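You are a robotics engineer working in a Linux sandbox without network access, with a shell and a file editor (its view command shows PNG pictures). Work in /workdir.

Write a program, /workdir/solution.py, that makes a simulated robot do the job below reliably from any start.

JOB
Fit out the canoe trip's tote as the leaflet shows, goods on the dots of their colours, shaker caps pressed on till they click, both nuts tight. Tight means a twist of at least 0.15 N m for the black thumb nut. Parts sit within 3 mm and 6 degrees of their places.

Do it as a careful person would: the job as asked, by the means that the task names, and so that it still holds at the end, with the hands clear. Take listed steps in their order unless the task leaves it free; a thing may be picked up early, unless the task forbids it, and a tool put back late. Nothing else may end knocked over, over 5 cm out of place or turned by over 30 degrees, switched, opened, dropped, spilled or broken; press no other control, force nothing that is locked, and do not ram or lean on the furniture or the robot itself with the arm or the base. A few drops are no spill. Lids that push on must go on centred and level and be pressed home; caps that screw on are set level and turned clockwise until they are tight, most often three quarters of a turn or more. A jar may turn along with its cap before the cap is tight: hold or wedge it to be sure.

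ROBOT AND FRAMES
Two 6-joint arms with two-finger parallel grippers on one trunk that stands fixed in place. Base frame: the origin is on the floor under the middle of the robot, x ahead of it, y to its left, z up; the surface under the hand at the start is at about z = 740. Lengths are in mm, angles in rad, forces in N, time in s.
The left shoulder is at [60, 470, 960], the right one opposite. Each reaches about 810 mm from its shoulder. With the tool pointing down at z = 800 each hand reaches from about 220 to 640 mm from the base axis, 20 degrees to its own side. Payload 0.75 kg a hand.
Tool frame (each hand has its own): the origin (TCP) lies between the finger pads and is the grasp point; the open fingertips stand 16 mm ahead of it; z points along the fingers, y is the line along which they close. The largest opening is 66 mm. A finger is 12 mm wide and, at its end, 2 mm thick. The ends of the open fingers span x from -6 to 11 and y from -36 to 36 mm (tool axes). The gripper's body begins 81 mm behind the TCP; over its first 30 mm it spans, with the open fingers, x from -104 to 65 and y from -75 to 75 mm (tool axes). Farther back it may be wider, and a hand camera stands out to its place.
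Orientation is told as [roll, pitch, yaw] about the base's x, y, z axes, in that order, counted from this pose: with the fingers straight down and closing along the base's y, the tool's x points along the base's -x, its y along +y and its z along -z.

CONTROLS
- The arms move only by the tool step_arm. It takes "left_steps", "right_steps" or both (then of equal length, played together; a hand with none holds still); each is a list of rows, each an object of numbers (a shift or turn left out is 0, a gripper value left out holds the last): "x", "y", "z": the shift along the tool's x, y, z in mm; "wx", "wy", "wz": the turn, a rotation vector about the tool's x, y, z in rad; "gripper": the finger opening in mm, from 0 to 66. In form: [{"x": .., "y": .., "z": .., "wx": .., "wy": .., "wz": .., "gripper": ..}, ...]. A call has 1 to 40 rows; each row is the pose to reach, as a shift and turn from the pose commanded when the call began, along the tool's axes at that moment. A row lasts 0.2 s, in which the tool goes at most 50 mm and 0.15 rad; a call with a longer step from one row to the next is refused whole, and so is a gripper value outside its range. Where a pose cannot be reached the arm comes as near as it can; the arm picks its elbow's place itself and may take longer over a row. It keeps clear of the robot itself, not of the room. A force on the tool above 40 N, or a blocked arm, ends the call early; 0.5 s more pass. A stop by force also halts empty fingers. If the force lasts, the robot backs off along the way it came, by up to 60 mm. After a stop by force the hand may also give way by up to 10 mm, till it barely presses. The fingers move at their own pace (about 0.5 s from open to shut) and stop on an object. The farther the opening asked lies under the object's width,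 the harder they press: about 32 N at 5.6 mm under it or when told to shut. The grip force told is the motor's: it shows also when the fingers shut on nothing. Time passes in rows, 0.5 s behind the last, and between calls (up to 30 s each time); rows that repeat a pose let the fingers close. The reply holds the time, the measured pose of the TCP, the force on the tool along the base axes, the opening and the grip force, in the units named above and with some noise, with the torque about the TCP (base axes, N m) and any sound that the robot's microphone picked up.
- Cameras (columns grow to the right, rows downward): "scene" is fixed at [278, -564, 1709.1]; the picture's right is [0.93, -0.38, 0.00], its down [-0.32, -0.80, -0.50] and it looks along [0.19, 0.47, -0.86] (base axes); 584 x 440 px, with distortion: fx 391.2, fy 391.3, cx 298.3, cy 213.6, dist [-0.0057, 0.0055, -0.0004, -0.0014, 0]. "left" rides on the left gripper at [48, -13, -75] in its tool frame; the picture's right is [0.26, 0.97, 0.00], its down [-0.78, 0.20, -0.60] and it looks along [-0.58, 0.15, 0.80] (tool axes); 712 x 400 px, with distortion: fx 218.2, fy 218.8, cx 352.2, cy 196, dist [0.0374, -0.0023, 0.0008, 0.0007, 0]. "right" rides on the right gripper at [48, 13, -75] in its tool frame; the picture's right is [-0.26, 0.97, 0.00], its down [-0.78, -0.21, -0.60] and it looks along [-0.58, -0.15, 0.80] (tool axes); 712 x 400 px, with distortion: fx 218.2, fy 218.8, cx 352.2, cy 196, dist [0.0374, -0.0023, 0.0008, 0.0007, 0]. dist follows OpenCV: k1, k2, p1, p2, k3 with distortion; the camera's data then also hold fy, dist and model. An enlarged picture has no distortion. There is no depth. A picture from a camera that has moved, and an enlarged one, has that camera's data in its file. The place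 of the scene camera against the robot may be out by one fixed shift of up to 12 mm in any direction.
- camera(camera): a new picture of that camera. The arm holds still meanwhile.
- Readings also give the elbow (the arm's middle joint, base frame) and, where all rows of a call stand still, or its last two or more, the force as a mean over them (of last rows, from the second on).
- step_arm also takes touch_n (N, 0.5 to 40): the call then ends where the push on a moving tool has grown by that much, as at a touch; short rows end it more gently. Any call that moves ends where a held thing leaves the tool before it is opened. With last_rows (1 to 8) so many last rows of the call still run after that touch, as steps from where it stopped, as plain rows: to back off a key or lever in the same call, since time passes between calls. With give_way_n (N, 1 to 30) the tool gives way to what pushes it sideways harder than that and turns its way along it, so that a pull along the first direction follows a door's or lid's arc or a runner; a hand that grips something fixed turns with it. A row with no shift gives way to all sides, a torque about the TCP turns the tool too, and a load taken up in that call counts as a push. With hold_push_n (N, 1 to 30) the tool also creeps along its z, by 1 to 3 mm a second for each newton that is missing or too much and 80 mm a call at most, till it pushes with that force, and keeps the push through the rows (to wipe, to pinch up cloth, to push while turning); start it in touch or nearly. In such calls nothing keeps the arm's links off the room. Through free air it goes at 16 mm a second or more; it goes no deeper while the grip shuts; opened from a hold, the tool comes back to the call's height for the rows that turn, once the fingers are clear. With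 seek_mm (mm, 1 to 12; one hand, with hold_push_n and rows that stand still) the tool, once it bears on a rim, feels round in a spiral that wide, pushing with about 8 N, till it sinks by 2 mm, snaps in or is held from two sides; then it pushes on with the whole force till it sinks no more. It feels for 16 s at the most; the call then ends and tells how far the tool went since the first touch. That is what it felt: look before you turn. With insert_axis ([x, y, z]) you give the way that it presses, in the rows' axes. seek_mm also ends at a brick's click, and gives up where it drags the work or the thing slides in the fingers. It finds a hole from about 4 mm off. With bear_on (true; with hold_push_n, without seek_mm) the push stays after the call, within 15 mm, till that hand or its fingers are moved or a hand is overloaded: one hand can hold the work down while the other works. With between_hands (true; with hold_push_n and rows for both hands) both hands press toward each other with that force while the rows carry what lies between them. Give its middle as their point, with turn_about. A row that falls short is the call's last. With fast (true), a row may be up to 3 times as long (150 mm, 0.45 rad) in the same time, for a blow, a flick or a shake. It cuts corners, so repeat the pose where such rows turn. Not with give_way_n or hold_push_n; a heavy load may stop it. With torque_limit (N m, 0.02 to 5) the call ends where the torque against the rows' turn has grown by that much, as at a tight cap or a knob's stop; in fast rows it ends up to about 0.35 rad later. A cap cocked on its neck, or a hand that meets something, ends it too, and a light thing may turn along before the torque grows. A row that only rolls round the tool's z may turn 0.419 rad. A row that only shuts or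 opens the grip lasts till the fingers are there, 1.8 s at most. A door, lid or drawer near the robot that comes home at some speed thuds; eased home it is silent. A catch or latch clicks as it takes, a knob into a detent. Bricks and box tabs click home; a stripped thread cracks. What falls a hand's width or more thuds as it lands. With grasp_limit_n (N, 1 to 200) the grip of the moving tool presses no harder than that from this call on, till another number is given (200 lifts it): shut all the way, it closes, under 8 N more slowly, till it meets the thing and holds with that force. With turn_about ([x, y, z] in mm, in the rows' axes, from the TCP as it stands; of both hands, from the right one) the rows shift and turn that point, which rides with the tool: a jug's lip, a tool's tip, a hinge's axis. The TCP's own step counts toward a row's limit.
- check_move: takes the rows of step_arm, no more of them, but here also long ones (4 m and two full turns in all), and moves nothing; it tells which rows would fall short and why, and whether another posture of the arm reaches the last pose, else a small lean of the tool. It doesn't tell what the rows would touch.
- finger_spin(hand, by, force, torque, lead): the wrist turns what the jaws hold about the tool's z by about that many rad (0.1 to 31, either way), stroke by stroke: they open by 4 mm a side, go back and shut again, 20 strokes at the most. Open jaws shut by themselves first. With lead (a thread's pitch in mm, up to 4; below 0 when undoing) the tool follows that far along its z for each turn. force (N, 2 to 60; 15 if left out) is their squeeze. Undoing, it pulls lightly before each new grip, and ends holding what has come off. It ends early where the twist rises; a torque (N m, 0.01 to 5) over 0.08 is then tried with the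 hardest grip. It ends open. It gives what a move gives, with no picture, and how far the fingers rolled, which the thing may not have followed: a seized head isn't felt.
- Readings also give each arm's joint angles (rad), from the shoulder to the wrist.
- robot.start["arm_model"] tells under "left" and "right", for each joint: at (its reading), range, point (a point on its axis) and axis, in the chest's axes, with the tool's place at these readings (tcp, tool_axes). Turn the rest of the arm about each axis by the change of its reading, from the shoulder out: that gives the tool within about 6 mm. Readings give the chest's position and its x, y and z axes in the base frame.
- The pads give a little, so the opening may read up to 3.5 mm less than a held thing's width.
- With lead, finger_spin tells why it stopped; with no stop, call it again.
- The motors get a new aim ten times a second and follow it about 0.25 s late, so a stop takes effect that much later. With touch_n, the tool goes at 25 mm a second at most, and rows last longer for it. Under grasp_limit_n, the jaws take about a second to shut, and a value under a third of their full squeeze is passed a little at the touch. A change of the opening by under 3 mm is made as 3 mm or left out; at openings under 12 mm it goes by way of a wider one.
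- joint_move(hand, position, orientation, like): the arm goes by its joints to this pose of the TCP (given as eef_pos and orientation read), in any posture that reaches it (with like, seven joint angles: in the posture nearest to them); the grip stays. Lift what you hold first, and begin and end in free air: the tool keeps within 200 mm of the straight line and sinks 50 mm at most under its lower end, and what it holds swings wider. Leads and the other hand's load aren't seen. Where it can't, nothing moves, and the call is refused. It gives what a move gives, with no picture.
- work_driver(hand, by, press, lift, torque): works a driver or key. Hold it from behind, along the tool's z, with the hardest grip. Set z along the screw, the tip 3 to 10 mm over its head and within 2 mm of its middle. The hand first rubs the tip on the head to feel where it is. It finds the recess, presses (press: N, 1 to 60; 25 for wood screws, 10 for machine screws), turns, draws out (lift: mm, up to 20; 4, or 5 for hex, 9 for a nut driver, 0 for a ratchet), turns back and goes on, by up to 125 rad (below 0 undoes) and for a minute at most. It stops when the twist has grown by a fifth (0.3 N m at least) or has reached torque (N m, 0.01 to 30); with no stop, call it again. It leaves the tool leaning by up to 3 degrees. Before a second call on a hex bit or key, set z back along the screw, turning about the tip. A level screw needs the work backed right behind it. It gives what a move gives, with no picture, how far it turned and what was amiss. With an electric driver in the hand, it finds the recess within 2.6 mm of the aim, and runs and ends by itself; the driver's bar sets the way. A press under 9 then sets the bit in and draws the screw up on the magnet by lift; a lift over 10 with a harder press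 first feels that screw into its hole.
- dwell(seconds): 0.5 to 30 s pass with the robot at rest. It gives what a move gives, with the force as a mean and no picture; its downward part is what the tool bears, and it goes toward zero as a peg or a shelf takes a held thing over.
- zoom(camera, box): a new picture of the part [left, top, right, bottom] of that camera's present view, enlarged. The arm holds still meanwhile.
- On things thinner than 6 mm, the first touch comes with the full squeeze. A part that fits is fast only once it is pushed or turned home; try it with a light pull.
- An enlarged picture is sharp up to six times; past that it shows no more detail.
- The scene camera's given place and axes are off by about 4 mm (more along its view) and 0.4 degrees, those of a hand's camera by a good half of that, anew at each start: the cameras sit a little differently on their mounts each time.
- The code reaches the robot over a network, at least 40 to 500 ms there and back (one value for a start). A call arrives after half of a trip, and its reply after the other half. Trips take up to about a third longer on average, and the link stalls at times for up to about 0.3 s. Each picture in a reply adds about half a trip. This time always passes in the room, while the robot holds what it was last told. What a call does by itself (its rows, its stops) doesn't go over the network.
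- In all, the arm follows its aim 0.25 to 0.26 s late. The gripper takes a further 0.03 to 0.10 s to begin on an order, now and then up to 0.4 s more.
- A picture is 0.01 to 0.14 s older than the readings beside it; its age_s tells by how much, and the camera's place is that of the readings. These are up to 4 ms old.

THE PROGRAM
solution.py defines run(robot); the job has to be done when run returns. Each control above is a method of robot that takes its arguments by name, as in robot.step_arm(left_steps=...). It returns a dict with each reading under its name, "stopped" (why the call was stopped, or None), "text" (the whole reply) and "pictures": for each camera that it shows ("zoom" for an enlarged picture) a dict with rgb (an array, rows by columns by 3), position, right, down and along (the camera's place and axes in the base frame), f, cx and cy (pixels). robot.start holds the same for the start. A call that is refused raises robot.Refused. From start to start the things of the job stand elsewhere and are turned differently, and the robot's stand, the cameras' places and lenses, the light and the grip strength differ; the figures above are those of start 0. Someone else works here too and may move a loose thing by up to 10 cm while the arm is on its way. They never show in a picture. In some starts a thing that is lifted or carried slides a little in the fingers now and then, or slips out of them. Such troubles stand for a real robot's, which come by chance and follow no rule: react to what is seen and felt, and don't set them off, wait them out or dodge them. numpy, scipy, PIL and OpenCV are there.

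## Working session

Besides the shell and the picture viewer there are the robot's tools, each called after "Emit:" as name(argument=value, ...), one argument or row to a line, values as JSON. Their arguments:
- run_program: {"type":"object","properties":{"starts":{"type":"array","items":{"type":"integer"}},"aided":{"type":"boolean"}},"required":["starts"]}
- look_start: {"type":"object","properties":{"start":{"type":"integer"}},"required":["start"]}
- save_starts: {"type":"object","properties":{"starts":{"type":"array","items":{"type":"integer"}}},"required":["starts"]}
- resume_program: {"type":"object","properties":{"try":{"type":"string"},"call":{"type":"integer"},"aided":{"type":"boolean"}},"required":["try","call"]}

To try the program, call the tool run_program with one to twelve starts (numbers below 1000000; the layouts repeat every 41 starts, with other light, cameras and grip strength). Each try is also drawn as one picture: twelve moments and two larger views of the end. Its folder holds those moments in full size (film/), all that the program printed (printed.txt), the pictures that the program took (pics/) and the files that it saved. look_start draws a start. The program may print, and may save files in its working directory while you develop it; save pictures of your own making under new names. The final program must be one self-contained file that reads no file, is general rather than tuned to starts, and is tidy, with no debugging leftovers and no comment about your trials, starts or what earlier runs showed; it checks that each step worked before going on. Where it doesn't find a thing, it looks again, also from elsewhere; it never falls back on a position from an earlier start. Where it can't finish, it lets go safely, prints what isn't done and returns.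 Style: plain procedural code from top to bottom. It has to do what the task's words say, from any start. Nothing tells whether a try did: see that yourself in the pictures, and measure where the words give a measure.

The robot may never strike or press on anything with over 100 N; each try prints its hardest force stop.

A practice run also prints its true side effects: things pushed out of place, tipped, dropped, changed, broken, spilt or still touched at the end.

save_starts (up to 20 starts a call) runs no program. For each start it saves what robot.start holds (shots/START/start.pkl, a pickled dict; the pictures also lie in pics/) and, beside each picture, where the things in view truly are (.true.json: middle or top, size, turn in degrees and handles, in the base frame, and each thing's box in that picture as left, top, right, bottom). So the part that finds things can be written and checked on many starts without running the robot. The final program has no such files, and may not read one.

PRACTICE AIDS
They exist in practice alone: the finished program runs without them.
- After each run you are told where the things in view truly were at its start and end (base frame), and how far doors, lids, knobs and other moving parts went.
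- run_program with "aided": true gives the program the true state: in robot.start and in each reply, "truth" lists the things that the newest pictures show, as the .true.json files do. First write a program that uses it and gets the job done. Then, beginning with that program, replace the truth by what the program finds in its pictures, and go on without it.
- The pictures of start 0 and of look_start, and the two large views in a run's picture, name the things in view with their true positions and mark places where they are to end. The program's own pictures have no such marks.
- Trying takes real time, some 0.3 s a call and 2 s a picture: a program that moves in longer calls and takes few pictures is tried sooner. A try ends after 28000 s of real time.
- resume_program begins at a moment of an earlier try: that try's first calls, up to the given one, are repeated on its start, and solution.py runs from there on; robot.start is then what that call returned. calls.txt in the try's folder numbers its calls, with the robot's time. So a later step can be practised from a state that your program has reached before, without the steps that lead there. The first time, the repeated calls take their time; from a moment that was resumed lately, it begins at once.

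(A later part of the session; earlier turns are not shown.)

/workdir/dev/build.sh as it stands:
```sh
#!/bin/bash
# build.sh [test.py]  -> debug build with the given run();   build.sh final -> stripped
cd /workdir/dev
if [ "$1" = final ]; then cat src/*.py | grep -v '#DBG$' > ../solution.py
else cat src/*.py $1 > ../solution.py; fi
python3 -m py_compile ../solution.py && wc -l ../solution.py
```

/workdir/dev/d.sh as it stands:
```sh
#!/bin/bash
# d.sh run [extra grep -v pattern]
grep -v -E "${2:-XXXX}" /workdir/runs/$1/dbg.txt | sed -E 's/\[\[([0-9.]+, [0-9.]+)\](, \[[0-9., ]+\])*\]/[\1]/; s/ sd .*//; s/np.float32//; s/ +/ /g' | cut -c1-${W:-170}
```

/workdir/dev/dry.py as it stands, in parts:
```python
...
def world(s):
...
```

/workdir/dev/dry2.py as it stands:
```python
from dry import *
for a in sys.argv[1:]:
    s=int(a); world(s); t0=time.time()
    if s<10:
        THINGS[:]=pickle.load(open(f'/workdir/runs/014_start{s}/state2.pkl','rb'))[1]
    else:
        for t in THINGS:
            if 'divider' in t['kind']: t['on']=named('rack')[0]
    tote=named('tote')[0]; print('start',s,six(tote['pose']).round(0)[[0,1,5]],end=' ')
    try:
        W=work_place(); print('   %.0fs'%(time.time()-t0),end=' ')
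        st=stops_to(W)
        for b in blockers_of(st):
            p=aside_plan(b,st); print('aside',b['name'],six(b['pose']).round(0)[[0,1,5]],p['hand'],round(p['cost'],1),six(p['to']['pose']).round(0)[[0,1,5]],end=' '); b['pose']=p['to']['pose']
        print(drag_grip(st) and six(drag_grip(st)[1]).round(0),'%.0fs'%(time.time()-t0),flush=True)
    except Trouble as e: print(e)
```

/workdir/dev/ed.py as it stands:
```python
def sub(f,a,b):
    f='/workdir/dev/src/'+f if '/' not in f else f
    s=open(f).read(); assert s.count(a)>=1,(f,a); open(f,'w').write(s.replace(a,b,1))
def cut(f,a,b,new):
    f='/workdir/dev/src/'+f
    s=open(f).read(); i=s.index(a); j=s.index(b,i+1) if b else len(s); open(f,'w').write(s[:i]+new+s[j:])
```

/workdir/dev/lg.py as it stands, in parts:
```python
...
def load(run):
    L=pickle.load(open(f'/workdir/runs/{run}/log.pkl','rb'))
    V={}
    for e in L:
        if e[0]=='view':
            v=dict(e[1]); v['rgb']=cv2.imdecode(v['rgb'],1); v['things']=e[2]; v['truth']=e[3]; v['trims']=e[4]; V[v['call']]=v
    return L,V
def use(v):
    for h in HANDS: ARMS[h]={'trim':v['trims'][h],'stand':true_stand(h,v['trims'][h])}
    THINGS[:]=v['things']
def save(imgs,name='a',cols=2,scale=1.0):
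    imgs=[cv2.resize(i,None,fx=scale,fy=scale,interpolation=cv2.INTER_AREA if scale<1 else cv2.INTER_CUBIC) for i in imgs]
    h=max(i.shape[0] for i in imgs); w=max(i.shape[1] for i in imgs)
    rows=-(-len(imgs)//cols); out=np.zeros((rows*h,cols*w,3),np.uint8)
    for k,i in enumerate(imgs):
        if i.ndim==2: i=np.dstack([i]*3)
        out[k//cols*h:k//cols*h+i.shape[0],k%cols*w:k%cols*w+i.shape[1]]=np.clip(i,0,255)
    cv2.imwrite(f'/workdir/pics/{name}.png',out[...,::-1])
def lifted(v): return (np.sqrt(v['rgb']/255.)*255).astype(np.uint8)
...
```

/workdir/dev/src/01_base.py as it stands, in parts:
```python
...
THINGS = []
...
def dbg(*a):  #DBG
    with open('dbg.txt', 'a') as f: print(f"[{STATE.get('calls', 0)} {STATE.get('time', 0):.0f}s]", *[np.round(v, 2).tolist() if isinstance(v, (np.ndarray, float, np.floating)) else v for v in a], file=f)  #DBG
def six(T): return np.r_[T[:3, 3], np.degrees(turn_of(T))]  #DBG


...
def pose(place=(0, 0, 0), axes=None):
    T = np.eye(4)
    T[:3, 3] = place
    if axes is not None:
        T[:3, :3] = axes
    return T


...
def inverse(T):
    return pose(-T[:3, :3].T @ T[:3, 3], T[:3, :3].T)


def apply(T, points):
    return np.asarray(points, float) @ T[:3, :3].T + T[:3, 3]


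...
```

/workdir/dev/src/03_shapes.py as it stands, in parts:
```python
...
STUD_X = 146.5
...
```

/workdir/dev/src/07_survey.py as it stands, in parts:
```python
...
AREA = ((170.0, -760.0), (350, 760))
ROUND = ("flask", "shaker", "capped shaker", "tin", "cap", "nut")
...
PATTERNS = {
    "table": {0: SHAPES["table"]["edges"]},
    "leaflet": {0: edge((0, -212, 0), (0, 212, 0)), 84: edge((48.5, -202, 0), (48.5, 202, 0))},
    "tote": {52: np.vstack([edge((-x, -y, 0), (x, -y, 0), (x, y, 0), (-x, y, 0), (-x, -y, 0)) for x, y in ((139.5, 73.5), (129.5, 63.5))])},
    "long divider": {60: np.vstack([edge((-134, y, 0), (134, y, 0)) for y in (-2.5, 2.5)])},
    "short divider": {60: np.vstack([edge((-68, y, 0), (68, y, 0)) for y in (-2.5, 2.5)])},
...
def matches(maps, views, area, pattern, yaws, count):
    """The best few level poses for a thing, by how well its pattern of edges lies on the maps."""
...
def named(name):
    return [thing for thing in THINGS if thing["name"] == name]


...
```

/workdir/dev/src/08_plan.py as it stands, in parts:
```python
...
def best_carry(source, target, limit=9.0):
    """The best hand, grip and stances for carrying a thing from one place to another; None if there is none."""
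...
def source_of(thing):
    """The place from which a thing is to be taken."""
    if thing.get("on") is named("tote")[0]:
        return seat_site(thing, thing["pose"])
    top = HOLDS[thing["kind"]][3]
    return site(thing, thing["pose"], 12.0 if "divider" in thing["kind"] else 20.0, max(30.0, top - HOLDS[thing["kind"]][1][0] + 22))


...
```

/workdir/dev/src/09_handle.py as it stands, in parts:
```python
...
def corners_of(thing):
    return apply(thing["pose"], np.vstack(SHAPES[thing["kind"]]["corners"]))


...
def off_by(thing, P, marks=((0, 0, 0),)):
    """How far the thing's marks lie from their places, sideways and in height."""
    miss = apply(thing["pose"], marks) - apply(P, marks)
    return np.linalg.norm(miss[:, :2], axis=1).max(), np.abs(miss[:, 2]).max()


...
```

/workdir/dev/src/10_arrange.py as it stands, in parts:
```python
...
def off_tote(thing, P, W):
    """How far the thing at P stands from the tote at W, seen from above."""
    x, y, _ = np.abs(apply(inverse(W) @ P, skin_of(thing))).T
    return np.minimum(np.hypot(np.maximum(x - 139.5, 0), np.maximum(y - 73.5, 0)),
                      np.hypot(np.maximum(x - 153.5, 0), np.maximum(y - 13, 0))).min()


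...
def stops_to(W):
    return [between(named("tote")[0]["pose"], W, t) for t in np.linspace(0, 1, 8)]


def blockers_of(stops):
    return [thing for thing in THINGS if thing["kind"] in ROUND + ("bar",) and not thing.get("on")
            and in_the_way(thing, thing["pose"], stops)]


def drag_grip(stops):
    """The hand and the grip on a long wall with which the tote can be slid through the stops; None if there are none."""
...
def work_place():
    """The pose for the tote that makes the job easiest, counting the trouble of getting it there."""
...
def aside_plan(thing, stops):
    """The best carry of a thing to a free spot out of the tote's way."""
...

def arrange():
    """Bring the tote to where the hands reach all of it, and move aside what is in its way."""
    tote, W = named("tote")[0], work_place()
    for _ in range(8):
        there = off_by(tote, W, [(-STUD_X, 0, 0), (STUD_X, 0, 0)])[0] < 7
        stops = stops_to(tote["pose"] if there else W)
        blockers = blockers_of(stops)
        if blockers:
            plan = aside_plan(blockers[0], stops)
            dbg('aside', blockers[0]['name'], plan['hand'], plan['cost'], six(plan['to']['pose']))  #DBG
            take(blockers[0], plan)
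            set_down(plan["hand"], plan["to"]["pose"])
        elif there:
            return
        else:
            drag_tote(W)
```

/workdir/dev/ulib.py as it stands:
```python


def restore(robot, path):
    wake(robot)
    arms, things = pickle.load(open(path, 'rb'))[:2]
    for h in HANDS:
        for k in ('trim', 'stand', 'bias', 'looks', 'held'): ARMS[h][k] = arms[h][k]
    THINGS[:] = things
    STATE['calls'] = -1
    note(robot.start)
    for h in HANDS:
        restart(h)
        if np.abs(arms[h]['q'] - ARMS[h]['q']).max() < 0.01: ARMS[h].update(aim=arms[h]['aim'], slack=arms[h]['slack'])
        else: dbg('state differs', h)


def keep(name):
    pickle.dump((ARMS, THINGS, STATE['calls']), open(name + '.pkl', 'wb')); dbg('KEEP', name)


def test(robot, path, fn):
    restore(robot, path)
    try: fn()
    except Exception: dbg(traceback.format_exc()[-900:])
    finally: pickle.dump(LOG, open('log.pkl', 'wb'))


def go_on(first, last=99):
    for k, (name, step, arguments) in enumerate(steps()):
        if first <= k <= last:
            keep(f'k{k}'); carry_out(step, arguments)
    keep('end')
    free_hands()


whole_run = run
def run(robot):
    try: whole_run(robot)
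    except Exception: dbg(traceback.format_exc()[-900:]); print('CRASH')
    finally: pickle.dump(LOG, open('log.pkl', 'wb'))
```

```bash
cd /workdir/dev && sed -i -E "s/(sub|cut)\('([0-9]+_[a-z]+)'/\1('\2.py'/" e1.py && python3 e1.py && ./build.sh ulib.py && (python3 dry2.py 0 1 2 3 4 5 6 7 8 9 & python3 dry2.py 10 11 12 13 14 15 16 17 18 19 > /tmp/o2.txt; wait; cat /tmp/o2.txt) 2>&1 | cut -c1-200
```

```text
2175 ../solution.py
start 0 [445. -40. -89.] work place 85 1.35 [351.56, 10.0] -90.0 False
   4s there is no room to put the bar aside
start 1 [463.   2.  87.] work place 95 1.61 [396.3, 30.0] 90.0 False
   4s aside bar [340.  24.  84.] left 0.4 [484. 423.  -0.] [-18.  68.  50.   0. 180.   0.] 5s
start 2 [478.  42.  49.] work place 183 0.94 [432.11, 70.0] 90.0 False
   2s [-18.  68.  50.   0. 180.   0.] 2s
start 3 [559.   2. 127.] work place 43 1.56 [405.99, 30.0] 90.0 False
   3s aside bar [360.   6.  84.] left 0.0 [531. 399.  -0.] [  94.   68.   50. -180.    0.    0.] 4s
start 4 [428.  56. -91.] work place 203 0.57 [427.8, 56.18] -90.55 True
   1s [-18. -68.  50.   0. 180.   0.] 1s
start 5 [429.  12. -91.] work place 208 1.07 [421.05, 10.0] -102.0 False
   5s [-18. -68.  50.   0. 180.   0.] 5s
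start 6 [601.  74. 106.] work place 60 1.46 [429.2, 70.0] 90.0 False
   2s aside bar [390.  25. -79.] left 0.0 [541. 495.  -1.] [  23.   68.   50.   -0. -170.   -0.] 3s
start 7 [408.  78. -86.] work place 204 0.84 [407.52, 78.38] -85.85 True
   1s [-18. -68.  50.   0. 180.   0.] 1s
start 8 [458.  23. -92.] work place 79 1.81 [395.34, 10.0] -102.0 False
   5s aside bar [331. -26. -89.] left 0.3 [304. 271. -90.] [-18. -68.  50.   0. 180.   0.] 7s
start 9 [488. -23.  82.] work place 39 1.95 [400.5, -30.0] 78.0 False
   3s aside bar [338. -49. -88.] right 0.1 [ 437. -373.  -30.] [-18.  68.  50.   0. 180.   0.] 4s
start 10 [407.  44.  93.] work place 183 0.89 [415.0, 50.0] 90.0 False
   1s [-18.  68.  50.   0. 180.   0.] 1s
start 11 [428.  26. -86.] work place 132 1.11 [428.0, 26.0] -86.0 True
   6s [-18. -68.  50.   0. 180.   0.] 6s
start 12 [469.  68. -87.] work place 109 1.57 [405.0, 70.0] -78.0 False
   5s aside bar [334.  13. -85.] left 0.0 [465. 450.   0.] [-18. -68.  50.   0. 180.   0.] 6s
start 13 [514.  54.  86.] work place 183 1.5 [455.0, 70.0] 78.0 False
   2s aside salt shaker [353. -35.   0.] right 0.0 [315.   0.  60.] [ 96.  68.  50.   0. 180.   0.] 3s
start 14 [506.  55. -90.] work place 46 1.67 [435.0, 70.0] -90.0 False
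   2s aside bar [363.  37. -88.] left 0.0 [515. 475.   0.] [-18. -68.  50.   0. 180.   0.] 3s
start 15 [401.  50. -91.] work place 183 1.03 [401.0, 50.0] -91.0 True
   8s aside bar [280.  84. -93.] left 0.5 [465. 475. -30.] [-18. -68.  50.   0. 180.   0.] 10s
start 16 [496.  66.  91.] work place 183 1.34 [395.0, 70.0] 102.0 False
   12s aside bar [313.  16.  92.] left 0.0 [265. -50. -90.] [-18.  68.  50.   0. 180.   0.] 12s
start 17 [412.  44. -88.] work place 183 0.77 [412.0, 44.0] -88.0 True
   1s [-18. -68.  50.   0. 180.   0.] 1s
start 18 [418.   8. -88.] work place 132 1.2 [395.0, 30.0] -90.0 False
   4s [-18. -68.  50.   0. 180.   0.] 4s
start 19 [425.  72. -79.] work place 183 0.37 [425.0, 72.0] -79.0 True
   1s [-18. -68.  50.   0. 180.   0.] 1s
```

```bash
cd /workdir/dev && cat > e2.py <<'E'
from ed import *
cut('10_arrange.py','def arrange():',None,'''def arrange():
    """Bring the tote to where the hands reach all of it, and move aside what is in its way."""
    tote, W = named("tote")[0], work_place()
    for _ in range(10):
        goal = tote["pose"] if off_by(tote, W, [(-STUD_X, 0, 0), (STUD_X, 0, 0)])[0] < 7 else W
        blockers = blockers_of(stops_to(goal))
        hemmed = next((thing for thing in blockers if not best_carry(source_of(thing), source_of(thing))), None)
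        if hemmed:
            goal = tote["pose"] @ pose((0, -math.copysign(20, apply(inverse(tote["pose"]), hemmed["pose"][:3, 3])[1]), 0))
            blockers = [thing for thing in blockers_of(stops_to(goal)) if thing is not hemmed]
        if blockers:
            plan = aside_plan(blockers[0], stops_to(goal))
            dbg('aside', blockers[0]['name'], plan['hand'], plan['cost'], six(plan['to']['pose']))  #DBG
            take(blockers[0], plan)
            set_down(plan["hand"], plan["to"]["pose"])
        elif goal is tote["pose"]:
            return
        else:
            drag_tote(goal)


''')
sub('08_plan.py','12.0 if "divider" in thing["kind"] else 20.0','20.0 if thing["kind"] in ROUND else 12.0')
E
python3 e2.py && ./build.sh ulib.py && cat > dry2.py <<'E'
from dry import *
def take(t,p): t['pose']=p['to']['pose']
def set_down(h,P): pass
def drag_tote(W): print('drag',six(W).round(0)[[0,1,5]],drag_grip(stops_to(W)) is not None); named('tote')[0]['pose']=W
S.take,S.set_down,S.drag_tote=take,set_down,drag_tote
for a in sys.argv[1:]:
    s=int(a); world(s); t0=time.time()
    if s<10:
        THINGS[:]=pickle.load(open(f'/workdir/runs/014_start{s}/state2.pkl','rb'))[1]
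    else:
        for t in THINGS:
            if 'divider' in t['kind']: t['on']=named('rack')[0]
    tote=named('tote')[0]; print('start',s,six(tote['pose']).round(0)[[0,1,5]],end=' ')
    try: arrange()
    except Trouble as e: print(e)
    print('%.0fs'%(time.time()-t0),flush=True)
E
python3 dry2.py 0 1 8 | cut -c1-200
```

```text
2178 ../solution.py
start 0 [445. -40. -89.] work place 85 1.35 [351.56, 10.0] -90.0 False
aside syrup flask right 0.04 [598.65, -205.95, 740.0, 0.0, 0.0, 29.17]
aside nut left 0.15 [606.93, 368.99, 740.0, 0.0, 0.0, -20.83]
drag [465. -40. -89.] True
aside bar left 0.06 [432.67, 421.5, 740.0, 0.0, 0.0, 29.17]
drag [352.  10. -90.] True
5s
start 1 [463.   2.  87.] work place 95 1.61 [396.3, 30.0] 90.0 False
aside bar left 0.1 [484.34, 423.09, 740.0, 0.0, 0.0, -0.41]
drag [396.  30.  90.] True
4s
start 8 [458.  23. -92.] work place 79 1.81 [395.34, 10.0] -102.0 False
aside bar left 0.06 [303.92, 270.52, 740.0, 0.0, 0.0, -89.7]
drag [ 395.   10. -102.] True
5s
```

```bash
cd /workdir/dev && cat > e3.py <<'E'
from ed import *
sub('10_arrange.py','''if thing is not hemmed]''','''if off_tote(corners_of(thing), goal) < 6]''')
E
python3 e3.py && ./build.sh ulib.py && python3 dry2.py 0 | cut -c1-200; git add -A >/dev/null; git commit -qm wip
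```

```text
2178 ../solution.py
start 0 [445. -40. -89.] work place 85 1.35 [351.56, 10.0] -90.0 False
drag [465. -40. -89.] True
aside bar left 0.02 [507.3, 395.42, 740.0, 0.0, 0.0, -0.83]
drag [352.  10. -90.] True
4s
bash: git: command not found
bash: git: command not found
```

Emit:
run_program(
  starts=[4,0,2,3],
)

```text
start 4: the program ran to its end; ended at 1115 s after 617 calls; force stops 0; side effects: none; picture: runs/030_start4/film.png
truly, at the start (base frame, mm): plywood tote middle [429.0, 55.0, 828.0], turned -91.0 degrees; long divider middle [420.0, 270.0, 778.0], turned 0.0 degrees; short divider middle [420.0, 310.0, 778.0], turned 0.0 degrees; short divider middle [420.0, 350.0, 778.0], turned 0.0 degrees; short divider middle [420.0, 390.0, 778.0], turned 0.0 degrees; salt shaker middle [436.0, -265.0, 782.0], turned -25.0 degrees; pepper shaker middle [588.0, 95.0, 782.0], turned -56.0 degrees; cinnamon shaker middle [677.0, -338.0, 782.0], turned 11.0 degrees; chili shaker middle [536.0, -208.0, 782.0], turned -29.0 degrees; oil flask middle [368.0, -390.0, 797.0], turned 2.0 degrees; syrup flask middle [462.0, -141.0, 797.0], turned -5.0 degrees; soap flask middle [508.0, -364.0, 797.0], turned -173.0 degrees; match tin middle [648.0, -190.0, 787.0], turned -157.0 degrees; carrying bar middle [286.0, 84.0, 748.0], turned 93.0 degrees; shaker cap middle [306.0, -138.0, 747.0], turned -161.0 degrees; shaker cap middle [325.0, -465.0, 747.0], turned -172.0 degrees
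truly, at the end (base frame, mm): plywood tote middle [429.0, 55.0, 828.0], turned -91.0 degrees; long divider middle [429.0, 54.0, 779.0], turned -91.0 degrees; short divider middle [428.0, -11.0, 779.0], turned -1.0 degrees; short divider middle [429.0, 55.0, 779.0], turned -1.0 degrees; short divider middle [430.0, 121.0, 779.0], turned -1.0 degrees; salt shaker middle [398.0, 155.0, 791.0], turned 75.0 degrees; pepper shaker middle [400.0, 93.0, 791.0], turned -67.0 degrees; cinnamon shaker middle [395.0, 23.0, 791.0], turned 51.0 degrees; chili shaker middle [395.0, -43.0, 791.0], turned -49.0 degrees; oil flask middle [463.0, 154.0, 806.0], turned 62.0 degrees; syrup flask middle [463.0, 88.0, 806.0], turned -5.0 degrees; soap flask middle [462.0, 22.0, 806.0], turned -134.0 degrees; match tin middle [462.0, -43.0, 796.0], turned -118.0 degrees; carrying bar middle [286.0, 84.0, 748.0], turned 93.0 degrees; shaker cap middle [400.0, 93.0, 831.0], turned -142.0 degrees; shaker cap middle [325.0, -465.0, 747.0], turned -172.0 degrees
Mishap: the right hand can't reach along its line.
Stopped, since not to be found: nut. Not done: the pepper shaker's cap, the cinnamon shaker's cap, the salt shaker's cap, the chili shaker's cap, the bar, starting the right nut, starting the left nut, tightening the right nut, tightening the left nut.

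start 0: the program ran to its end; ended at 1486 s after 822 calls; force stops 0; side effects: none; picture: runs/030_start0/film.png
truly, at the start (base frame, mm): plywood tote middle [449.0, -35.0, 828.0], turned -88.0 degrees; long divider middle [470.0, 220.0, 778.0], turned 0.0 degrees; short divider middle [470.0, 260.0, 778.0], turned 0.0 degrees; short divider middle [470.0, 300.0, 778.0], turned 0.0 degrees; short divider middle [470.0, 340.0, 778.0], turned 0.0 degrees; salt shaker middle [632.0, -78.0, 782.0], turned 179.0 degrees; pepper shaker middle [556.0, -261.0, 782.0], turned -3.0 degrees; cinnamon shaker middle [535.0, -472.0, 782.0], turned 107.0 degrees; chili shaker middle [440.0, -276.0, 782.0], turned 156.0 degrees; oil flask middle [320.0, -463.0, 797.0], turned 138.0 degrees; syrup flask middle [579.0, -185.0, 797.0], turned 107.0 degrees; soap flask middle [438.0, -375.0, 797.0], turned -18.0 degrees; match tin middle [593.0, -372.0, 787.0], turned -175.0 degrees; carrying bar middle [336.0, -17.0, 748.0], turned -92.0 degrees; shaker cap middle [347.0, -233.0, 747.0], turned 5.0 degrees; shaker cap middle [329.0, -352.0, 747.0], turned -74.0 degrees
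truly, at the end (base frame, mm): plywood tote middle [359.0, 10.0, 828.0], turned -90.0 degrees; long divider middle [359.0, 10.0, 779.0], turned -90.0 degrees; short divider middle [359.0, -55.0, 779.0], turned 0.0 degrees; short divider middle [359.0, 10.0, 779.0], turned 0.0 degrees; short divider middle [359.0, 77.0, 779.0], turned 0.0 degrees; salt shaker middle [325.0, 111.0, 791.0], turned -151.0 degrees; pepper shaker middle [326.0, 43.0, 791.0], turned 27.0 degrees; cinnamon shaker middle [327.0, -24.0, 791.0], turned -164.0 degrees; chili shaker middle [327.0, -89.0, 791.0], turned 146.0 degrees; oil flask middle [392.0, 109.0, 806.0], turned 178.0 degrees; syrup flask middle [392.0, 44.0, 806.0], turned 137.0 degrees; soap flask middle [392.0, -23.0, 806.0], turned 22.0 degrees; match tin middle [392.0, -88.0, 796.0], turned -115.0 degrees; carrying bar middle [359.0, 10.0, 898.0], turned -90.0 degrees; shaker cap middle [326.0, 43.0, 831.0], turned 25.0 degrees; shaker cap middle [327.0, -24.0, 831.0], turned -45.0 degrees
Mishap: the short divider doesn't go in.
Mishap: no hand can bring the nut to its place.
Mishap: no hand can bring the nut to its place.
Mishap: no hand can bring the nut to its place.
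Mishap: no hand can bring the nut to its place.
Stopped, since no hand can bring the nut to its place. Not done: starting the right nut, starting the left nut, tightening the right nut, tightening the left nut.

start 2: the program ran to its end; ended at 962 s after 526 calls; force stops 0; side effects: none; picture: runs/030_start2/film.png
truly, at the start (base frame, mm): plywood tote middle [471.0, 44.0, 828.0], turned 49.0 degrees; long divider middle [420.0, 270.0, 778.0], turned 0.0 degrees; short divider middle [420.0, 310.0, 778.0], turned 0.0 degrees; short divider middle [420.0, 350.0, 778.0], turned 0.0 degrees; short divider middle [420.0, 390.0, 778.0], turned 0.0 degrees; salt shaker middle [740.0, -184.0, 782.0], turned 7.0 degrees; pepper shaker middle [463.0, -428.0, 782.0], turned 60.0 degrees; cinnamon shaker middle [648.0, -184.0, 782.0], turned -91.0 degrees; chili shaker middle [381.0, -172.0, 782.0], turned -100.0 degrees; oil flask middle [429.0, -291.0, 797.0], turned -115.0 degrees; syrup flask middle [278.0, -325.0, 797.0], turned 82.0 degrees; soap flask middle [459.0, -205.0, 797.0], turned 91.0 degrees; match tin middle [558.0, -179.0, 787.0], turned -78.0 degrees; carrying bar middle [268.0, 80.0, 748.0], turned -86.0 degrees; shaker cap middle [270.0, -169.0, 747.0], turned -157.0 degrees; shaker cap middle [293.0, -253.0, 747.0], turned -13.0 degrees
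truly, at the end (base frame, mm): plywood tote middle [429.0, 58.0, 828.0], turned 79.0 degrees; long divider middle [429.0, 58.0, 779.0], turned -101.0 degrees; short divider middle [416.0, -7.0, 779.0], turned -11.0 degrees; short divider middle [473.0, 350.0, 778.0], turned -1.0 degrees; short divider middle [420.0, 390.0, 778.0], turned 0.0 degrees; salt shaker middle [740.0, -184.0, 782.0], turned 7.0 degrees; pepper shaker middle [463.0, -428.0, 782.0], turned 60.0 degrees; cinnamon shaker middle [648.0, -184.0, 782.0], turned -91.0 degrees; chili shaker middle [381.0, -172.0, 782.0], turned -100.0 degrees; oil flask middle [429.0, -291.0, 797.0], turned -115.0 degrees; syrup flask middle [278.0, -325.0, 797.0], turned 82.0 degrees; soap flask middle [459.0, -205.0, 797.0], turned 91.0 degrees; match tin middle [558.0, -179.0, 787.0], turned -78.0 degrees; carrying bar middle [268.0, 80.0, 748.0], turned -86.0 degrees; shaker cap middle [270.0, -169.0, 747.0], turned -157.0 degrees; shaker cap middle [293.0, -253.0, 747.0], turned -13.0 degrees
Mishap: the tote isn't where it was.
Mishap: the short divider doesn't go in.
Mishap: the short divider doesn't go in.
Mishap: the short divider isn't in the fingers.
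Mishap: the short divider isn't in the fingers.
Stopped, since the short divider isn't in the fingers. Not done: short divider 2, short divider 3, the syrup flask, the soap flask, the oil flask, the match tin, the pepper shaker, the cinnamon shaker, the salt shaker, the chili shaker, the pepper shaker's cap, the cinnamon shaker's cap, the salt shaker's cap, the chili shaker's cap, the bar, starting the right nut, starting the left nut, tightening the right nut, tightening the left nut.

start 3: the program ran to its end; ended at 1866 s after 937 calls; force stops 0; side effects: none; picture: runs/030_start3/film.png
truly, at the start (base frame, mm): plywood tote middle [558.0, 4.0, 828.0], turned 127.0 degrees; long divider middle [520.0, 220.0, 778.0], turned 0.0 degrees; short divider middle [520.0, 260.0, 778.0], turned 0.0 degrees; short divider middle [520.0, 300.0, 778.0], turned 0.0 degrees; short divider middle [520.0, 340.0, 778.0], turned 0.0 degrees; salt shaker middle [463.0, -284.0, 782.0], turned 36.0 degrees; pepper shaker middle [343.0, -392.0, 782.0], turned 90.0 degrees; cinnamon shaker middle [733.0, -302.0, 782.0], turned -19.0 degrees; chili shaker middle [515.0, -391.0, 782.0], turned -60.0 degrees; oil flask middle [585.0, -243.0, 797.0], turned -46.0 degrees; syrup flask middle [702.0, -227.0, 797.0], turned -82.0 degrees; soap flask middle [642.0, -502.0, 797.0], turned -71.0 degrees; match tin middle [614.0, -363.0, 787.0], turned -71.0 degrees; carrying bar middle [360.0, 8.0, 748.0], turned -96.0 degrees; shaker cap middle [360.0, -213.0, 747.0], turned -82.0 degrees; shaker cap middle [361.0, -297.0, 747.0], turned 146.0 degrees
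truly, at the end (base frame, mm): plywood tote middle [413.0, 42.0, 828.0], turned 92.0 degrees; long divider middle [413.0, 41.0, 779.0], turned -88.0 degrees; short divider middle [415.0, -25.0, 779.0], turned 2.0 degrees; short divider middle [413.0, 42.0, 779.0], turned 2.0 degrees; short divider middle [411.0, 108.0, 779.0], turned 2.0 degrees; salt shaker middle [449.0, -57.0, 791.0], turned 89.0 degrees; pepper shaker middle [447.0, 9.0, 791.0], turned 112.0 degrees; cinnamon shaker middle [444.0, 77.0, 791.0], turned -77.0 degrees; chili shaker middle [444.0, 142.0, 791.0], turned -149.0 degrees; oil flask middle [382.0, -58.0, 806.0], turned -5.0 degrees; syrup flask middle [381.0, 7.0, 806.0], turned -61.0 degrees; soap flask middle [378.0, 74.0, 806.0], turned 0.0 degrees; match tin middle [378.0, 139.0, 796.0], turned 2.0 degrees; carrying bar middle [530.0, 400.0, 748.0], turned 0.0 degrees; shaker cap middle [447.0, 9.0, 831.0], turned -70.0 degrees; shaker cap middle [444.0, 77.0, 831.0], turned -132.0 degrees
Mishap: the left hand can't reach along its line.
Mishap: no hand can bring the cap to its place.
Mishap: no hand can bring the cap to its place.
Mishap: no hand can bring the cap to its place.
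Mishap: no hand can bring the cap to its place.
Stopped, since no hand can bring the cap to its place. Not done: the chili shaker's cap, the bar, starting the right nut, starting the left nut, tightening the right nut, tightening the left nut.
```

```bash
cd /workdir/dev; grep -n TROUBLE /workdir/runs/030_start*/dbg.txt | cut -c1-260; W=150 ./d.sh 030_start4 "dots|sight|calib" | tail -48
```

```text
/workdir/runs/030_start0/dbg.txt:120:[249 459s] TROUBLE the short divider doesn't go in ['    ~~~~~~~^^^^^^^^^^^^^^^^^^^^^^^^^^^^^^^^^^^^^^^^^^^^^^^^^^^^^']
/workdir/runs/030_start0/dbg.txt:356:[691 1299s] TROUBLE no hand can bring the nut to its place ['                 ~~~~~^^^^^^^^^^^^^^^^^^^^^^^^^^^^']
/workdir/runs/030_start0/dbg.txt:359:[738 1368s] TROUBLE no hand can bring the nut to its place ['                 ~~~~~^^^^^^^^^^^^^^^^^^^^^^^^^^^^']
/workdir/runs/030_start0/dbg.txt:362:[780 1426s] TROUBLE no hand can bring the nut to its place ['                 ~~~~~^^^^^^^^^^^^^^^^^^^^^^^^^^^^']
/workdir/runs/030_start0/dbg.txt:365:[822 1486s] TROUBLE no hand can bring the nut to its place ['                 ~~~~~^^^^^^^^^^^^^^^^^^^^^^^^^^^^']
/workdir/runs/030_start2/dbg.txt:65:[102 204s] TROUBLE the tote isn't where it was ['    ~~~~~~~~~~~~^^^^^^^^^^^^^^^^^^^^^^^^^^^^^^^^^^^^^^^^^^^']
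/workdir/runs/030_start2/dbg.txt:129:[268 517s] TROUBLE the short divider doesn't go in ['    ~~~~~~~^^^^^^^^^^^^^^^^^^^^^^^^^^^^^^^^^^^^^^^^^^^^^^^^^^^^^']
/workdir/runs/030_start2/dbg.txt:185:[402 751s] TROUBLE the short divider doesn't go in ['    ~~~~~~~^^^^^^^^^^^^^^^^^^^^^^^^^^^^^^^^^^^^^^^^^^^^^^^^^^^^^']
/workdir/runs/030_start2/dbg.txt:202:[467 864s] TROUBLE the short divider isn't in the fingers ['    ~~~~~^^^^^^^^^^^^^^^^^^^^^^^^^^^^^^^^^^^^^^^^^^^^^^^^^^^^^^^^^^^^^^^^^^^^^^^^^^^^^^^^^^^^^']
/workdir/runs/030_start2/dbg.txt:214:[522 954s] TROUBLE the short divider isn't in the fingers ['    ~~~~~^^^^^^^^^^^^^^^^^^^^^^^^^^^^^^^^^^^^^^^^^^^^^^^^^^^^^^^^^^^^^^^^^^^^^^^^^^^^^^^^^^^^^']
/workdir/runs/030_start3/dbg.txt:141:[293 584s] TROUBLE the left hand can't reach along its line ['    ~~~~~^^^^^^^^^^^^^^^^^^^^^^^^^^^']
/workdir/runs/030_start3/dbg.txt:400:[809 1659s] TROUBLE no hand can bring the cap to its place ['                 ~~~~~^^^^^^^^^^^^^^^^^^^^^^^^^^^^^^^']
/workdir/runs/030_start3/dbg.txt:405:[853 1729s] TROUBLE no hand can bring the cap to its place ['                 ~~~~~^^^^^^^^^^^^^^^^^^^^^^^^^^^^^^^']
/workdir/runs/030_start3/dbg.txt:410:[895 1797s] TROUBLE no hand can bring the cap to its place ['                 ~~~~~^^^^^^^^^^^^^^^^^^^^^^^^^^^^^^^']
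/workdir/runs/030_start3/dbg.txt:415:[937 1866s] TROUBLE no hand can bring the cap to its place ['                 ~~~~~^^^^^^^^^^^^^^^^^^^^^^^^^^^^^^^']
/workdir/runs/030_start4/dbg.txt:242:[488 950s] TROUBLE the right hand can't reach along its line ['           ~~~~~^^^^^^^^^^^^^^^^^^^^^^^^^^^^^^^^^^^^^^']
[401 770s] plan salt shaker right 0.0 -0.0 True [254.63, -199.03]
[403 778s] fit salt shaker 0.65 429 moved [0.15, -0.47, 0.45, 0.0, -0.12, -0.0]
[405 782s] settle right 1 0.53 [-1.32]
[406 784s] gripped salt shaker 46.5 [0.51, 0.1, 1.51, 0.27, -0.02, -0.03]
[409 791s] held salt shaker [0.65, 402.0] 0.0 slid [0.18, 0.09, 0.35, 0.02, -0.02, 0.0] base [0.18, 0.09, 0.35, 0.02, -0.02, 0.0]
[409 791s] held salt shaker [0.65, 402.0] 0.0 slid [0.19, 0.09, 0.35, 0.02, -0.02, 0.0] base [0.19, 0.09, 0.35, 0.02, -0.02, 0.0]
[410 793s] lower 8 [1.54, -2.31, 7.33, -0.11, -0.12, -0.03] [0.8, 0.4, 1.3]
[411 794s] lower -3 [1.61, -2.23, -0.1, -0.09, -0.24, -0.01] [-1.3, -1.3, 11.2]
[413 797s] plan salt shaker left 1.88 36.0 None [395.93, 155.08]
[416 809s] fit salt shaker 0.63 381 moved [-0.63, 0.44, -0.02, -0.09, 0.17, -0.0]
[423 823s] settle left 6 0.47 [-0.25]
[424 826s] gripped salt shaker 46.7 [2.75, 0.36, 1.83, 0.1, 0.13, -0.05]
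[427 834s] held salt shaker [0.69, 338.0] 0.85 slid [0.5, 0.09, -0.14, 0.2, -0.07, -0.14] base [-1.08, 0.48, 0.4, 0.07, -0.05, 0.1]
[431 841s] settle left 2 0.31 [0.92]
[432 842s] lower -2.5 [0.81, 0.45, -0.39, 0.09, -0.27, 0.11] [-1.9, 1.4, 5.7]
[436 848s] fit tote 0.76 1327 moved [0.07, 0.46, -0.28, 0.1, 0.23, 0.09]
[436 848s] upright salt shaker 0.7 [-0.01, -0.14, 0.09]
[436 848s] on dot salt shaker 0.66
[436 848s] KEEP k12
[436 848s] plan chili shaker right 0.49 6.0 None [394.18, -42.58]
[439 856s] fit chili shaker 0.64 445 moved [0.34, -0.13, 0.35, 0.02, -0.12, 0.0]
[447 871s] settle right 7 1.18 [0.27]
[448 873s] gripped chili shaker 46.5 [-0.1, -0.48, 1.62, 0.18, -0.1, 0.01]
[451 883s] held chili shaker [0.72, 367.0] 0.79 slid [0.72, 0.05, 0.06, 0.17, -0.0, -0.02] base [-0.18, -0.36, -0.13, 0.16, -0.17, -0.27]
[460 900s] settle right 7 0.37 [-0.72]
[461 901s] lower -2.5 [-0.72, 0.73, 0.39, -0.06, -0.01, 0.2] [0.0, -0.5, 7.6]
[465 906s] fit tote 0.78 1319 moved [-0.1, 0.01, 0.08, 0.19, 0.15, 0.04]
[465 906s] upright chili shaker 0.74 [-0.03, -0.11, 0.34]
[465 906s] on dot chili shaker 0.94
[465 906s] KEEP k13
[465 906s] plan cap right 0.78 18.0 None [394.42, 88.12]
[467 912s] fit cap 0.69 161 moved [0.97, 1.4, -0.81, 0.0, 0.02, -0.0]
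[470 917s] settle right 2 0.47 [-0.5]
[471 919s] gripped cap 46.5 [0.54, 0.09, 0.86, 0.12, -0.17, 0.16]
[474 925s] held cap [0.85, 172.0] 0.73 slid [0.08, 0.07, -0.34, 0.09, -0.15, -0.03] base [0.0, -0.36, 0.18, 0.06, -0.13, 0.03]
[474 925s] upright pepper shaker 0.58 [-0.34, -0.49, 0.4]
[483 942s] settle right 8 0.49 [0.78]
[484 944s] lower -1 [0.94, 0.05, 0.4, -0.17, -0.1, -0.11] [-2.2, -4.7, 0.1]
[485 946s] press 14 [-0.2, -0.7, -0.8] [-1.4, -3.7, 15.8]
[486 948s] !! right ['heard: snap']
[486 948s] press 18 [-0.11, -0.6, -2.0] [4.9, 7.6, 19.6]
[488 950s] TROUBLE the right hand can't reach along its line [' ~~~~~^^^^^^^^^^^^^^^^^^^^^^^^^^^^^^^^^^^^^^']
[488 950s] KEEP trouble487
[533 1010s] search bar [0.7200000286102295, 0.47999998927116394]
[533 1010s] search cap [0.8, 0.76, 0.74, 0.39, 0.29]
[533 1010s] search nut [0.6899999976158142]
[575 1063s] search nut []
[617 1115s] search nut []
```

```bash
cd /workdir/dev && cat > q2.py <<'E'
from lg import *
L,V=load('030_start4')
cs=[c for c in V if 488<c<=533]; print(cs)
vs=[V[c] for c in cs]; use(vs[-1])
arms,things,_=pickle.load(open('/workdir/runs/030_start4/trouble487.pkl','rb'))
for t in things:
    if t['kind'] in('nut','cap','bar'): print(t['name'],six(t['pose']).round(0))
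for t in V[max(V)]['things']:
    if t['kind'] in('nut','cap','bar'): print('end',t['name'],six(t['pose']).round(0))
for s,T in matches({},vs,AREA,PATTERNS['nut'],[0.0],14): print(round(float(s),2),T[:2,3])
save([lifted(v) for v in vs[:6]],cols=2,scale=0.8)
E
python3 q2.py; W=150 ./d.sh 030_start4 "dots|sight|calib" | head -20
```

```text
[493, 495, 497, 499, 501, 503, 505, 507, 509, 511, 514, 516, 518, 520, 522, 524, 526, 528, 530, 532]
bar [285.  83. 740.  -0.  -0. -87.]
cap [397.  93. 835.   0.  -1.  59.]
cap [ 321. -298.  740.   -0.   -0.   -0.]
cap [ 325. -465.  740.   -0.    0.   -0.]
cap [ 583. -281.  740.   -0.   -0.   -0.]
nut [296. 379. 740.   0.  -0.  -0.]
nut [580. 473. 740.  -0.   0.  -0.]
end bar [284.  83. 740.  -0.  -0. -87.]
end cap [ 583. -280.  740.   -0.   -0.   59.]
end cap [ 321. -298.  740.   -0.   -0.   59.]
end cap [ 325. -465.  740.    0.    0.   59.]
end cap [574. 464. 740.   0.  -0.  59.]
end nut [296. 379. 740.   0.  -0.  -0.]
0.69 [296. 378.]
0.69 [580. 474.]
0.57 [276. 230.]
0.54 [294. -64.]
0.4 [378. 388.]
0.38 [376. 348.]
0.36 [378. 306.]
0.34 [454. 390.]
0.31 [378. 274.]
0.28 [418. -12.]
0.28 [456. 306.]
0.26 [456. 348.]
0.26 [736. -12.]
0.25 [458. 266.]
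[89 136s] search table [0.75, 0.5400000214576721, 0.4699999988079071]
[89 136s] search leaflet [0.7599999904632568]
[89 136s] search rack [0.7599999904632568, 0.5099999904632568, 0.47999998927116394]
[89 136s] search bar [0.7099999785423279, 0.5, 0.49000000953674316]
[89 136s] search flask [0.7, 0.69, 0.66]
[89 136s] search shaker [0.79, 0.74, 0.65, 0.65]
[89 136s] search tin [0.6399999856948853]
[89 136s] search cap [0.78, 0.76, 0.74, 0.71, 0.38, 0.3]
[89 136s] search nut [0.6899999976158142, 0.6800000071525574]
[89 136s] KEEP k0
[89 136s] work place 203 0.57 [427.91, 55.97] -90.54 True
[89 136s] KEEP k1
[89 136s] plan long divider left 0.21 -0.0 None [427.91, 55.97]
[91 152s] fit rack 0.91 639 moved [-0.72, 0.53, 0.46, 0.12, 0.04, -0.02]
[95 160s] settle left 2 0.79 [0.92]
[96 161s] gripped long divider 3.9 [-0.3, -0.59, -0.63, 0.07, -0.02, 0.17]
[101 174s] held long divider [0.84, 562.0] 0.85 slid [-0.16, 0.16, 0.37, -0.04, -0.07, 0.13] base [-0.41, 0.11, -0.13, -0.09, 0.14, 0.03]
[104 176s] held long divider [0.84, 596.0] 0.83 slid [-0.08, -0.02, 0.0, 0.05, -0.02, 0.02] base [0.17, 0.37, -0.41, -0.09, 0.08, -0.03]
[116 200s] settle left 11 0.87 [0.58, 0.29]
[117 201s] lower 31.0 [-0.36, 0.34, 31.02, 0.06, 0.07, 0.12] [0.9, -0.6, 1.0]
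```

```bash
cd /workdir/dev && W=170 ./d.sh 030_start0 "dots|sight|calib|search" | sed -n '1,22p;44,84p'
```

```text
[89 140s] KEEP k0
[89 140s] work place 90 1.35 [352.3, 10.0] -90.0 False
[89 140s] drag right [-18.5, -68.5, 50.0, 0.0, 180.0, 0.0]
[91 160s] fit tote 0.87 613 moved [-0.66, -0.41, -0.21, -0.25, 0.06, 0.09]
[94 165s] settle right 1 0.22 [0.79]
[95 167s] gripped tote 9.8 [-0.39, 0.1, 0.06, -0.27, 0.11, 0.06]
[101 178s] fit tote 0.85 837 moved [-3.59, -10.03, -0.12, 0.1, -0.03, -0.52]
[101 178s] aside bar left 0.27 [507.75, 397.26, 740.0, 0.0, 0.0, -0.79]
[104 187s] fit bar 0.88 220 moved [-0.9, -0.36, -0.05, 0.04, 0.05, -0.06]
[109 196s] settle left 3 0.62 [-0.88]
[110 198s] gripped bar 23.1 [0.82, -0.75, 2.11, 0.43, -0.09, 0.06]
[114 208s] held bar [0.94, 181.0] 0.0 slid [-0.73, -0.08, -0.39, -0.09, -0.01, -0.2] base [-0.73, -0.08, -0.39, -0.09, -0.01, -0.2]
[115 210s] lower 8 [2.47, -0.97, 9.66, 0.18, -0.3, -0.07] [-0.1, -0.3, 1.4]
[116 212s] lower -3 [2.12, -0.55, -0.05, 0.06, -0.19, -0.03] [-1.0, -0.5, 5.3]
[118 215s] drag right [-18.5, -68.5, 50.0, 0.0, 180.0, 0.0]
[121 223s] fit tote 0.85 621 moved [-0.65, 0.06, -0.36, -0.2, 0.07, 0.1]
[125 230s] settle right 2 0.57 [-0.07]
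[126 232s] gripped tote 9.8 [-0.12, 0.13, 0.15, -0.01, 0.03, 0.02]
[132 245s] fit tote 0.91 1126 moved [6.43, 5.98, 0.06, -0.05, 0.02, 0.05]
[132 245s] drag left [-18.5, -68.5, 50.0, 0.0, 180.0, 0.0]
[136 255s] fit tote 0.89 685 moved [-0.4, -0.96, -0.06, -0.06, -0.05, -0.02]
[141 264s] settle left 3 0.76 [0.22]
[195 368s] settle left 6 0.84 [0.9, 0.94]
[196 369s] lower 48.0 [1.54, -0.82, 51.06, -0.22, -0.24, 0.13] [1.0, -0.4, 0.5]
[197 372s] lower 8 [-2.59, -1.36, 23.35, 0.05, -0.22, -0.3] [-4.6, 7.9, 14.9]
[200 374s] held short divider [0.31, 348.0] 0.83 slid [0.01, -0.11, 0.42, -0.33, -0.98, -0.25] base [0.11, -0.38, -0.59, 0.03, -0.32, 0.08]
[200 374s] held short divider [0.32, 343.0] 0.82 slid [-4.17, -0.02, 1.7, -0.29, 0.23, -0.11] base [0.11, -0.38, -0.57, 0.02, -0.33, 0.08]
[205 384s] settle left 4 0.42 [-0.71, -0.81]
[206 386s] lower 48.0 [0.23, -0.43, 51.13, -0.53, -0.07, 0.2] [0.6, 0.4, 1.1]
[207 388s] lower 8 [1.8, -1.58, 22.14, -0.52, -0.4, 0.04] [-1.6, 2.5, 14.6]
[210 390s] held short divider [0.25, 349.0] 0.82 slid [0.71, -0.15, -0.42, 0.07, 0.35, -0.28] base [-0.1, -0.13, -0.54, 0.04, -0.29, -0.0]
[210 390s] held short divider [0.28, 341.0] 0.81 slid [-4.15, 0.01, 2.12, 0.1, 2.61, -0.09] base [-0.1, -0.13, -0.48, 0.02, -0.31, -0.01]
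[221 412s] settle left 10 0.1 [0.7, 0.26]
[222 413s] lower 48.0 [0.38, -0.82, 51.41, -0.45, 0.02, -0.08] [0.5, -1.3, 1.3]
[223 416s] lower 8 [-0.33, -0.94, 20.33, -0.34, -0.47, 0.04] [-3.0, 5.0, 11.4]
[226 418s] held short divider [0.23, 348.0] 0.81 slid [0.22, 0.15, 0.91, -0.06, -0.81, -0.2] base [0.33, 0.11, -0.47, -0.01, -0.25, 0.02]
[226 418s] held short divider [0.27, 351.0] 0.81 slid [0.56, 0.11, 0.16, -0.09, -1.96, -0.21] base [0.35, 0.11, -0.54, 0.01, -0.27, 0.02]
[234 434s] settle left 7 0.26 [-1.17, -1.06]
[235 435s] lower 48.0 [0.84, -0.12, 49.87, -0.01, -0.04, -0.12] [-1.0, 1.3, 0.7]
[236 438s] lower 8 [2.79, -1.2, 19.37, -0.53, -0.32, 0.07] [-2.0, 0.0, 9.4]
[239 440s] held short divider [0.23, 356.0] 0.71 slid [1.61, -0.09, -0.47, 0.13, 1.03, -0.19] base [-0.33, -0.25, -0.21, 0.06, -0.23, 0.03]
[239 440s] held short divider [0.22, 343.0] 0.7 slid [-5.03, 0.01, 1.47, 0.14, 4.19, -0.06] base [-0.34, -0.25, -0.15, 0.04, -0.23, 0.02]
[246 454s] settle left 6 0.72 [-0.97, -1.1]
[247 455s] lower 48.0 [0.95, -0.2, 49.39, -0.33, -0.12, -0.12] [0.7, -1.8, 1.8]
[248 457s] lower 8 [0.83, -0.84, 16.65, -0.45, -0.21, 0.16] [-4.5, 6.0, 8.7]
[249 459s] TROUBLE the short divider doesn't go in [' ~~~~~~~^^^^^^^^^^^^^^^^^^^^^^^^^^^^^^^^^^^^^^^^^^^^^^^^^^^^^']
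[249 459s] KEEP trouble248
[252 469s] held short divider [0.46, 96.0] 0.0 slid [0.99, -0.03, -0.62, 0.18, -1.09, -0.2] base [0.99, -0.03, -0.62, 0.18, -1.09, -0.2]
[252 469s] held short divider [0.72, 89.0] 0.0 slid [-0.91, 0.13, -3.64, 0.16, -11.83, -0.19] base [-0.91, 0.13, -3.64, 0.16, -11.83, -0.19]
[255 476s] settle left 3 0.63 [0.25]
[256 478s] lower 8 [0.48, -0.02, 8.88, 0.12, 0.01, -0.27] [1.6, 0.0, 1.0]
[257 479s] lower -3 [1.4, -0.12, 4.47, 0.06, -0.28, -0.27] [-0.9, 2.4, 11.8]
[305 543s] plan short divider left 0.24 6.0 None [355.71, -57.44]
[307 553s] fit rack 0.85 654 moved [0.27, 0.1, -0.59, 0.08, 0.01, 0.01]
[312 562s] settle left 3 0.35 [-0.07]
[313 564s] gripped short divider 3.8 [0.29, 0.18, 0.81, -0.05, -0.0, -0.01]
[318 576s] held short divider [0.55, 323.0] 0.84 slid [0.53, -0.17, -1.04, -0.32, -0.51, -0.1] base [-0.38, 0.27, -0.44, -0.02, -0.23, 0.01]
[318 576s] held short divider [0.94, 341.0] 0.81 slid [5.14, -0.17, -1.42, -0.3, -0.16, -0.18] base [-0.43, 0.31, -0.34, -0.08, -0.18, 0.0]
[321 582s] settle left 2 0.58 [-0.4, -0.13]
[322 583s] lower 48.0 [-0.08, -0.45, 51.09, -0.06, 0.12, -0.11] [-0.2, 0.4, 1.4]
[323 585s] lower 8 [-0.61, -3.16, 33.57, -0.74, -0.28, -0.39] [-6.1, 6.2, 21.2]
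[326 587s] held short divider [0.92, 350.0] 0.83 slid [0.46, 0.01, -0.88, 0.07, -2.73, -0.2] base [-0.23, -0.45, -0.18, -0.06, -0.09, -0.1]
[333 601s] settle left 6 0.56 [-1.33, -1.01]
```

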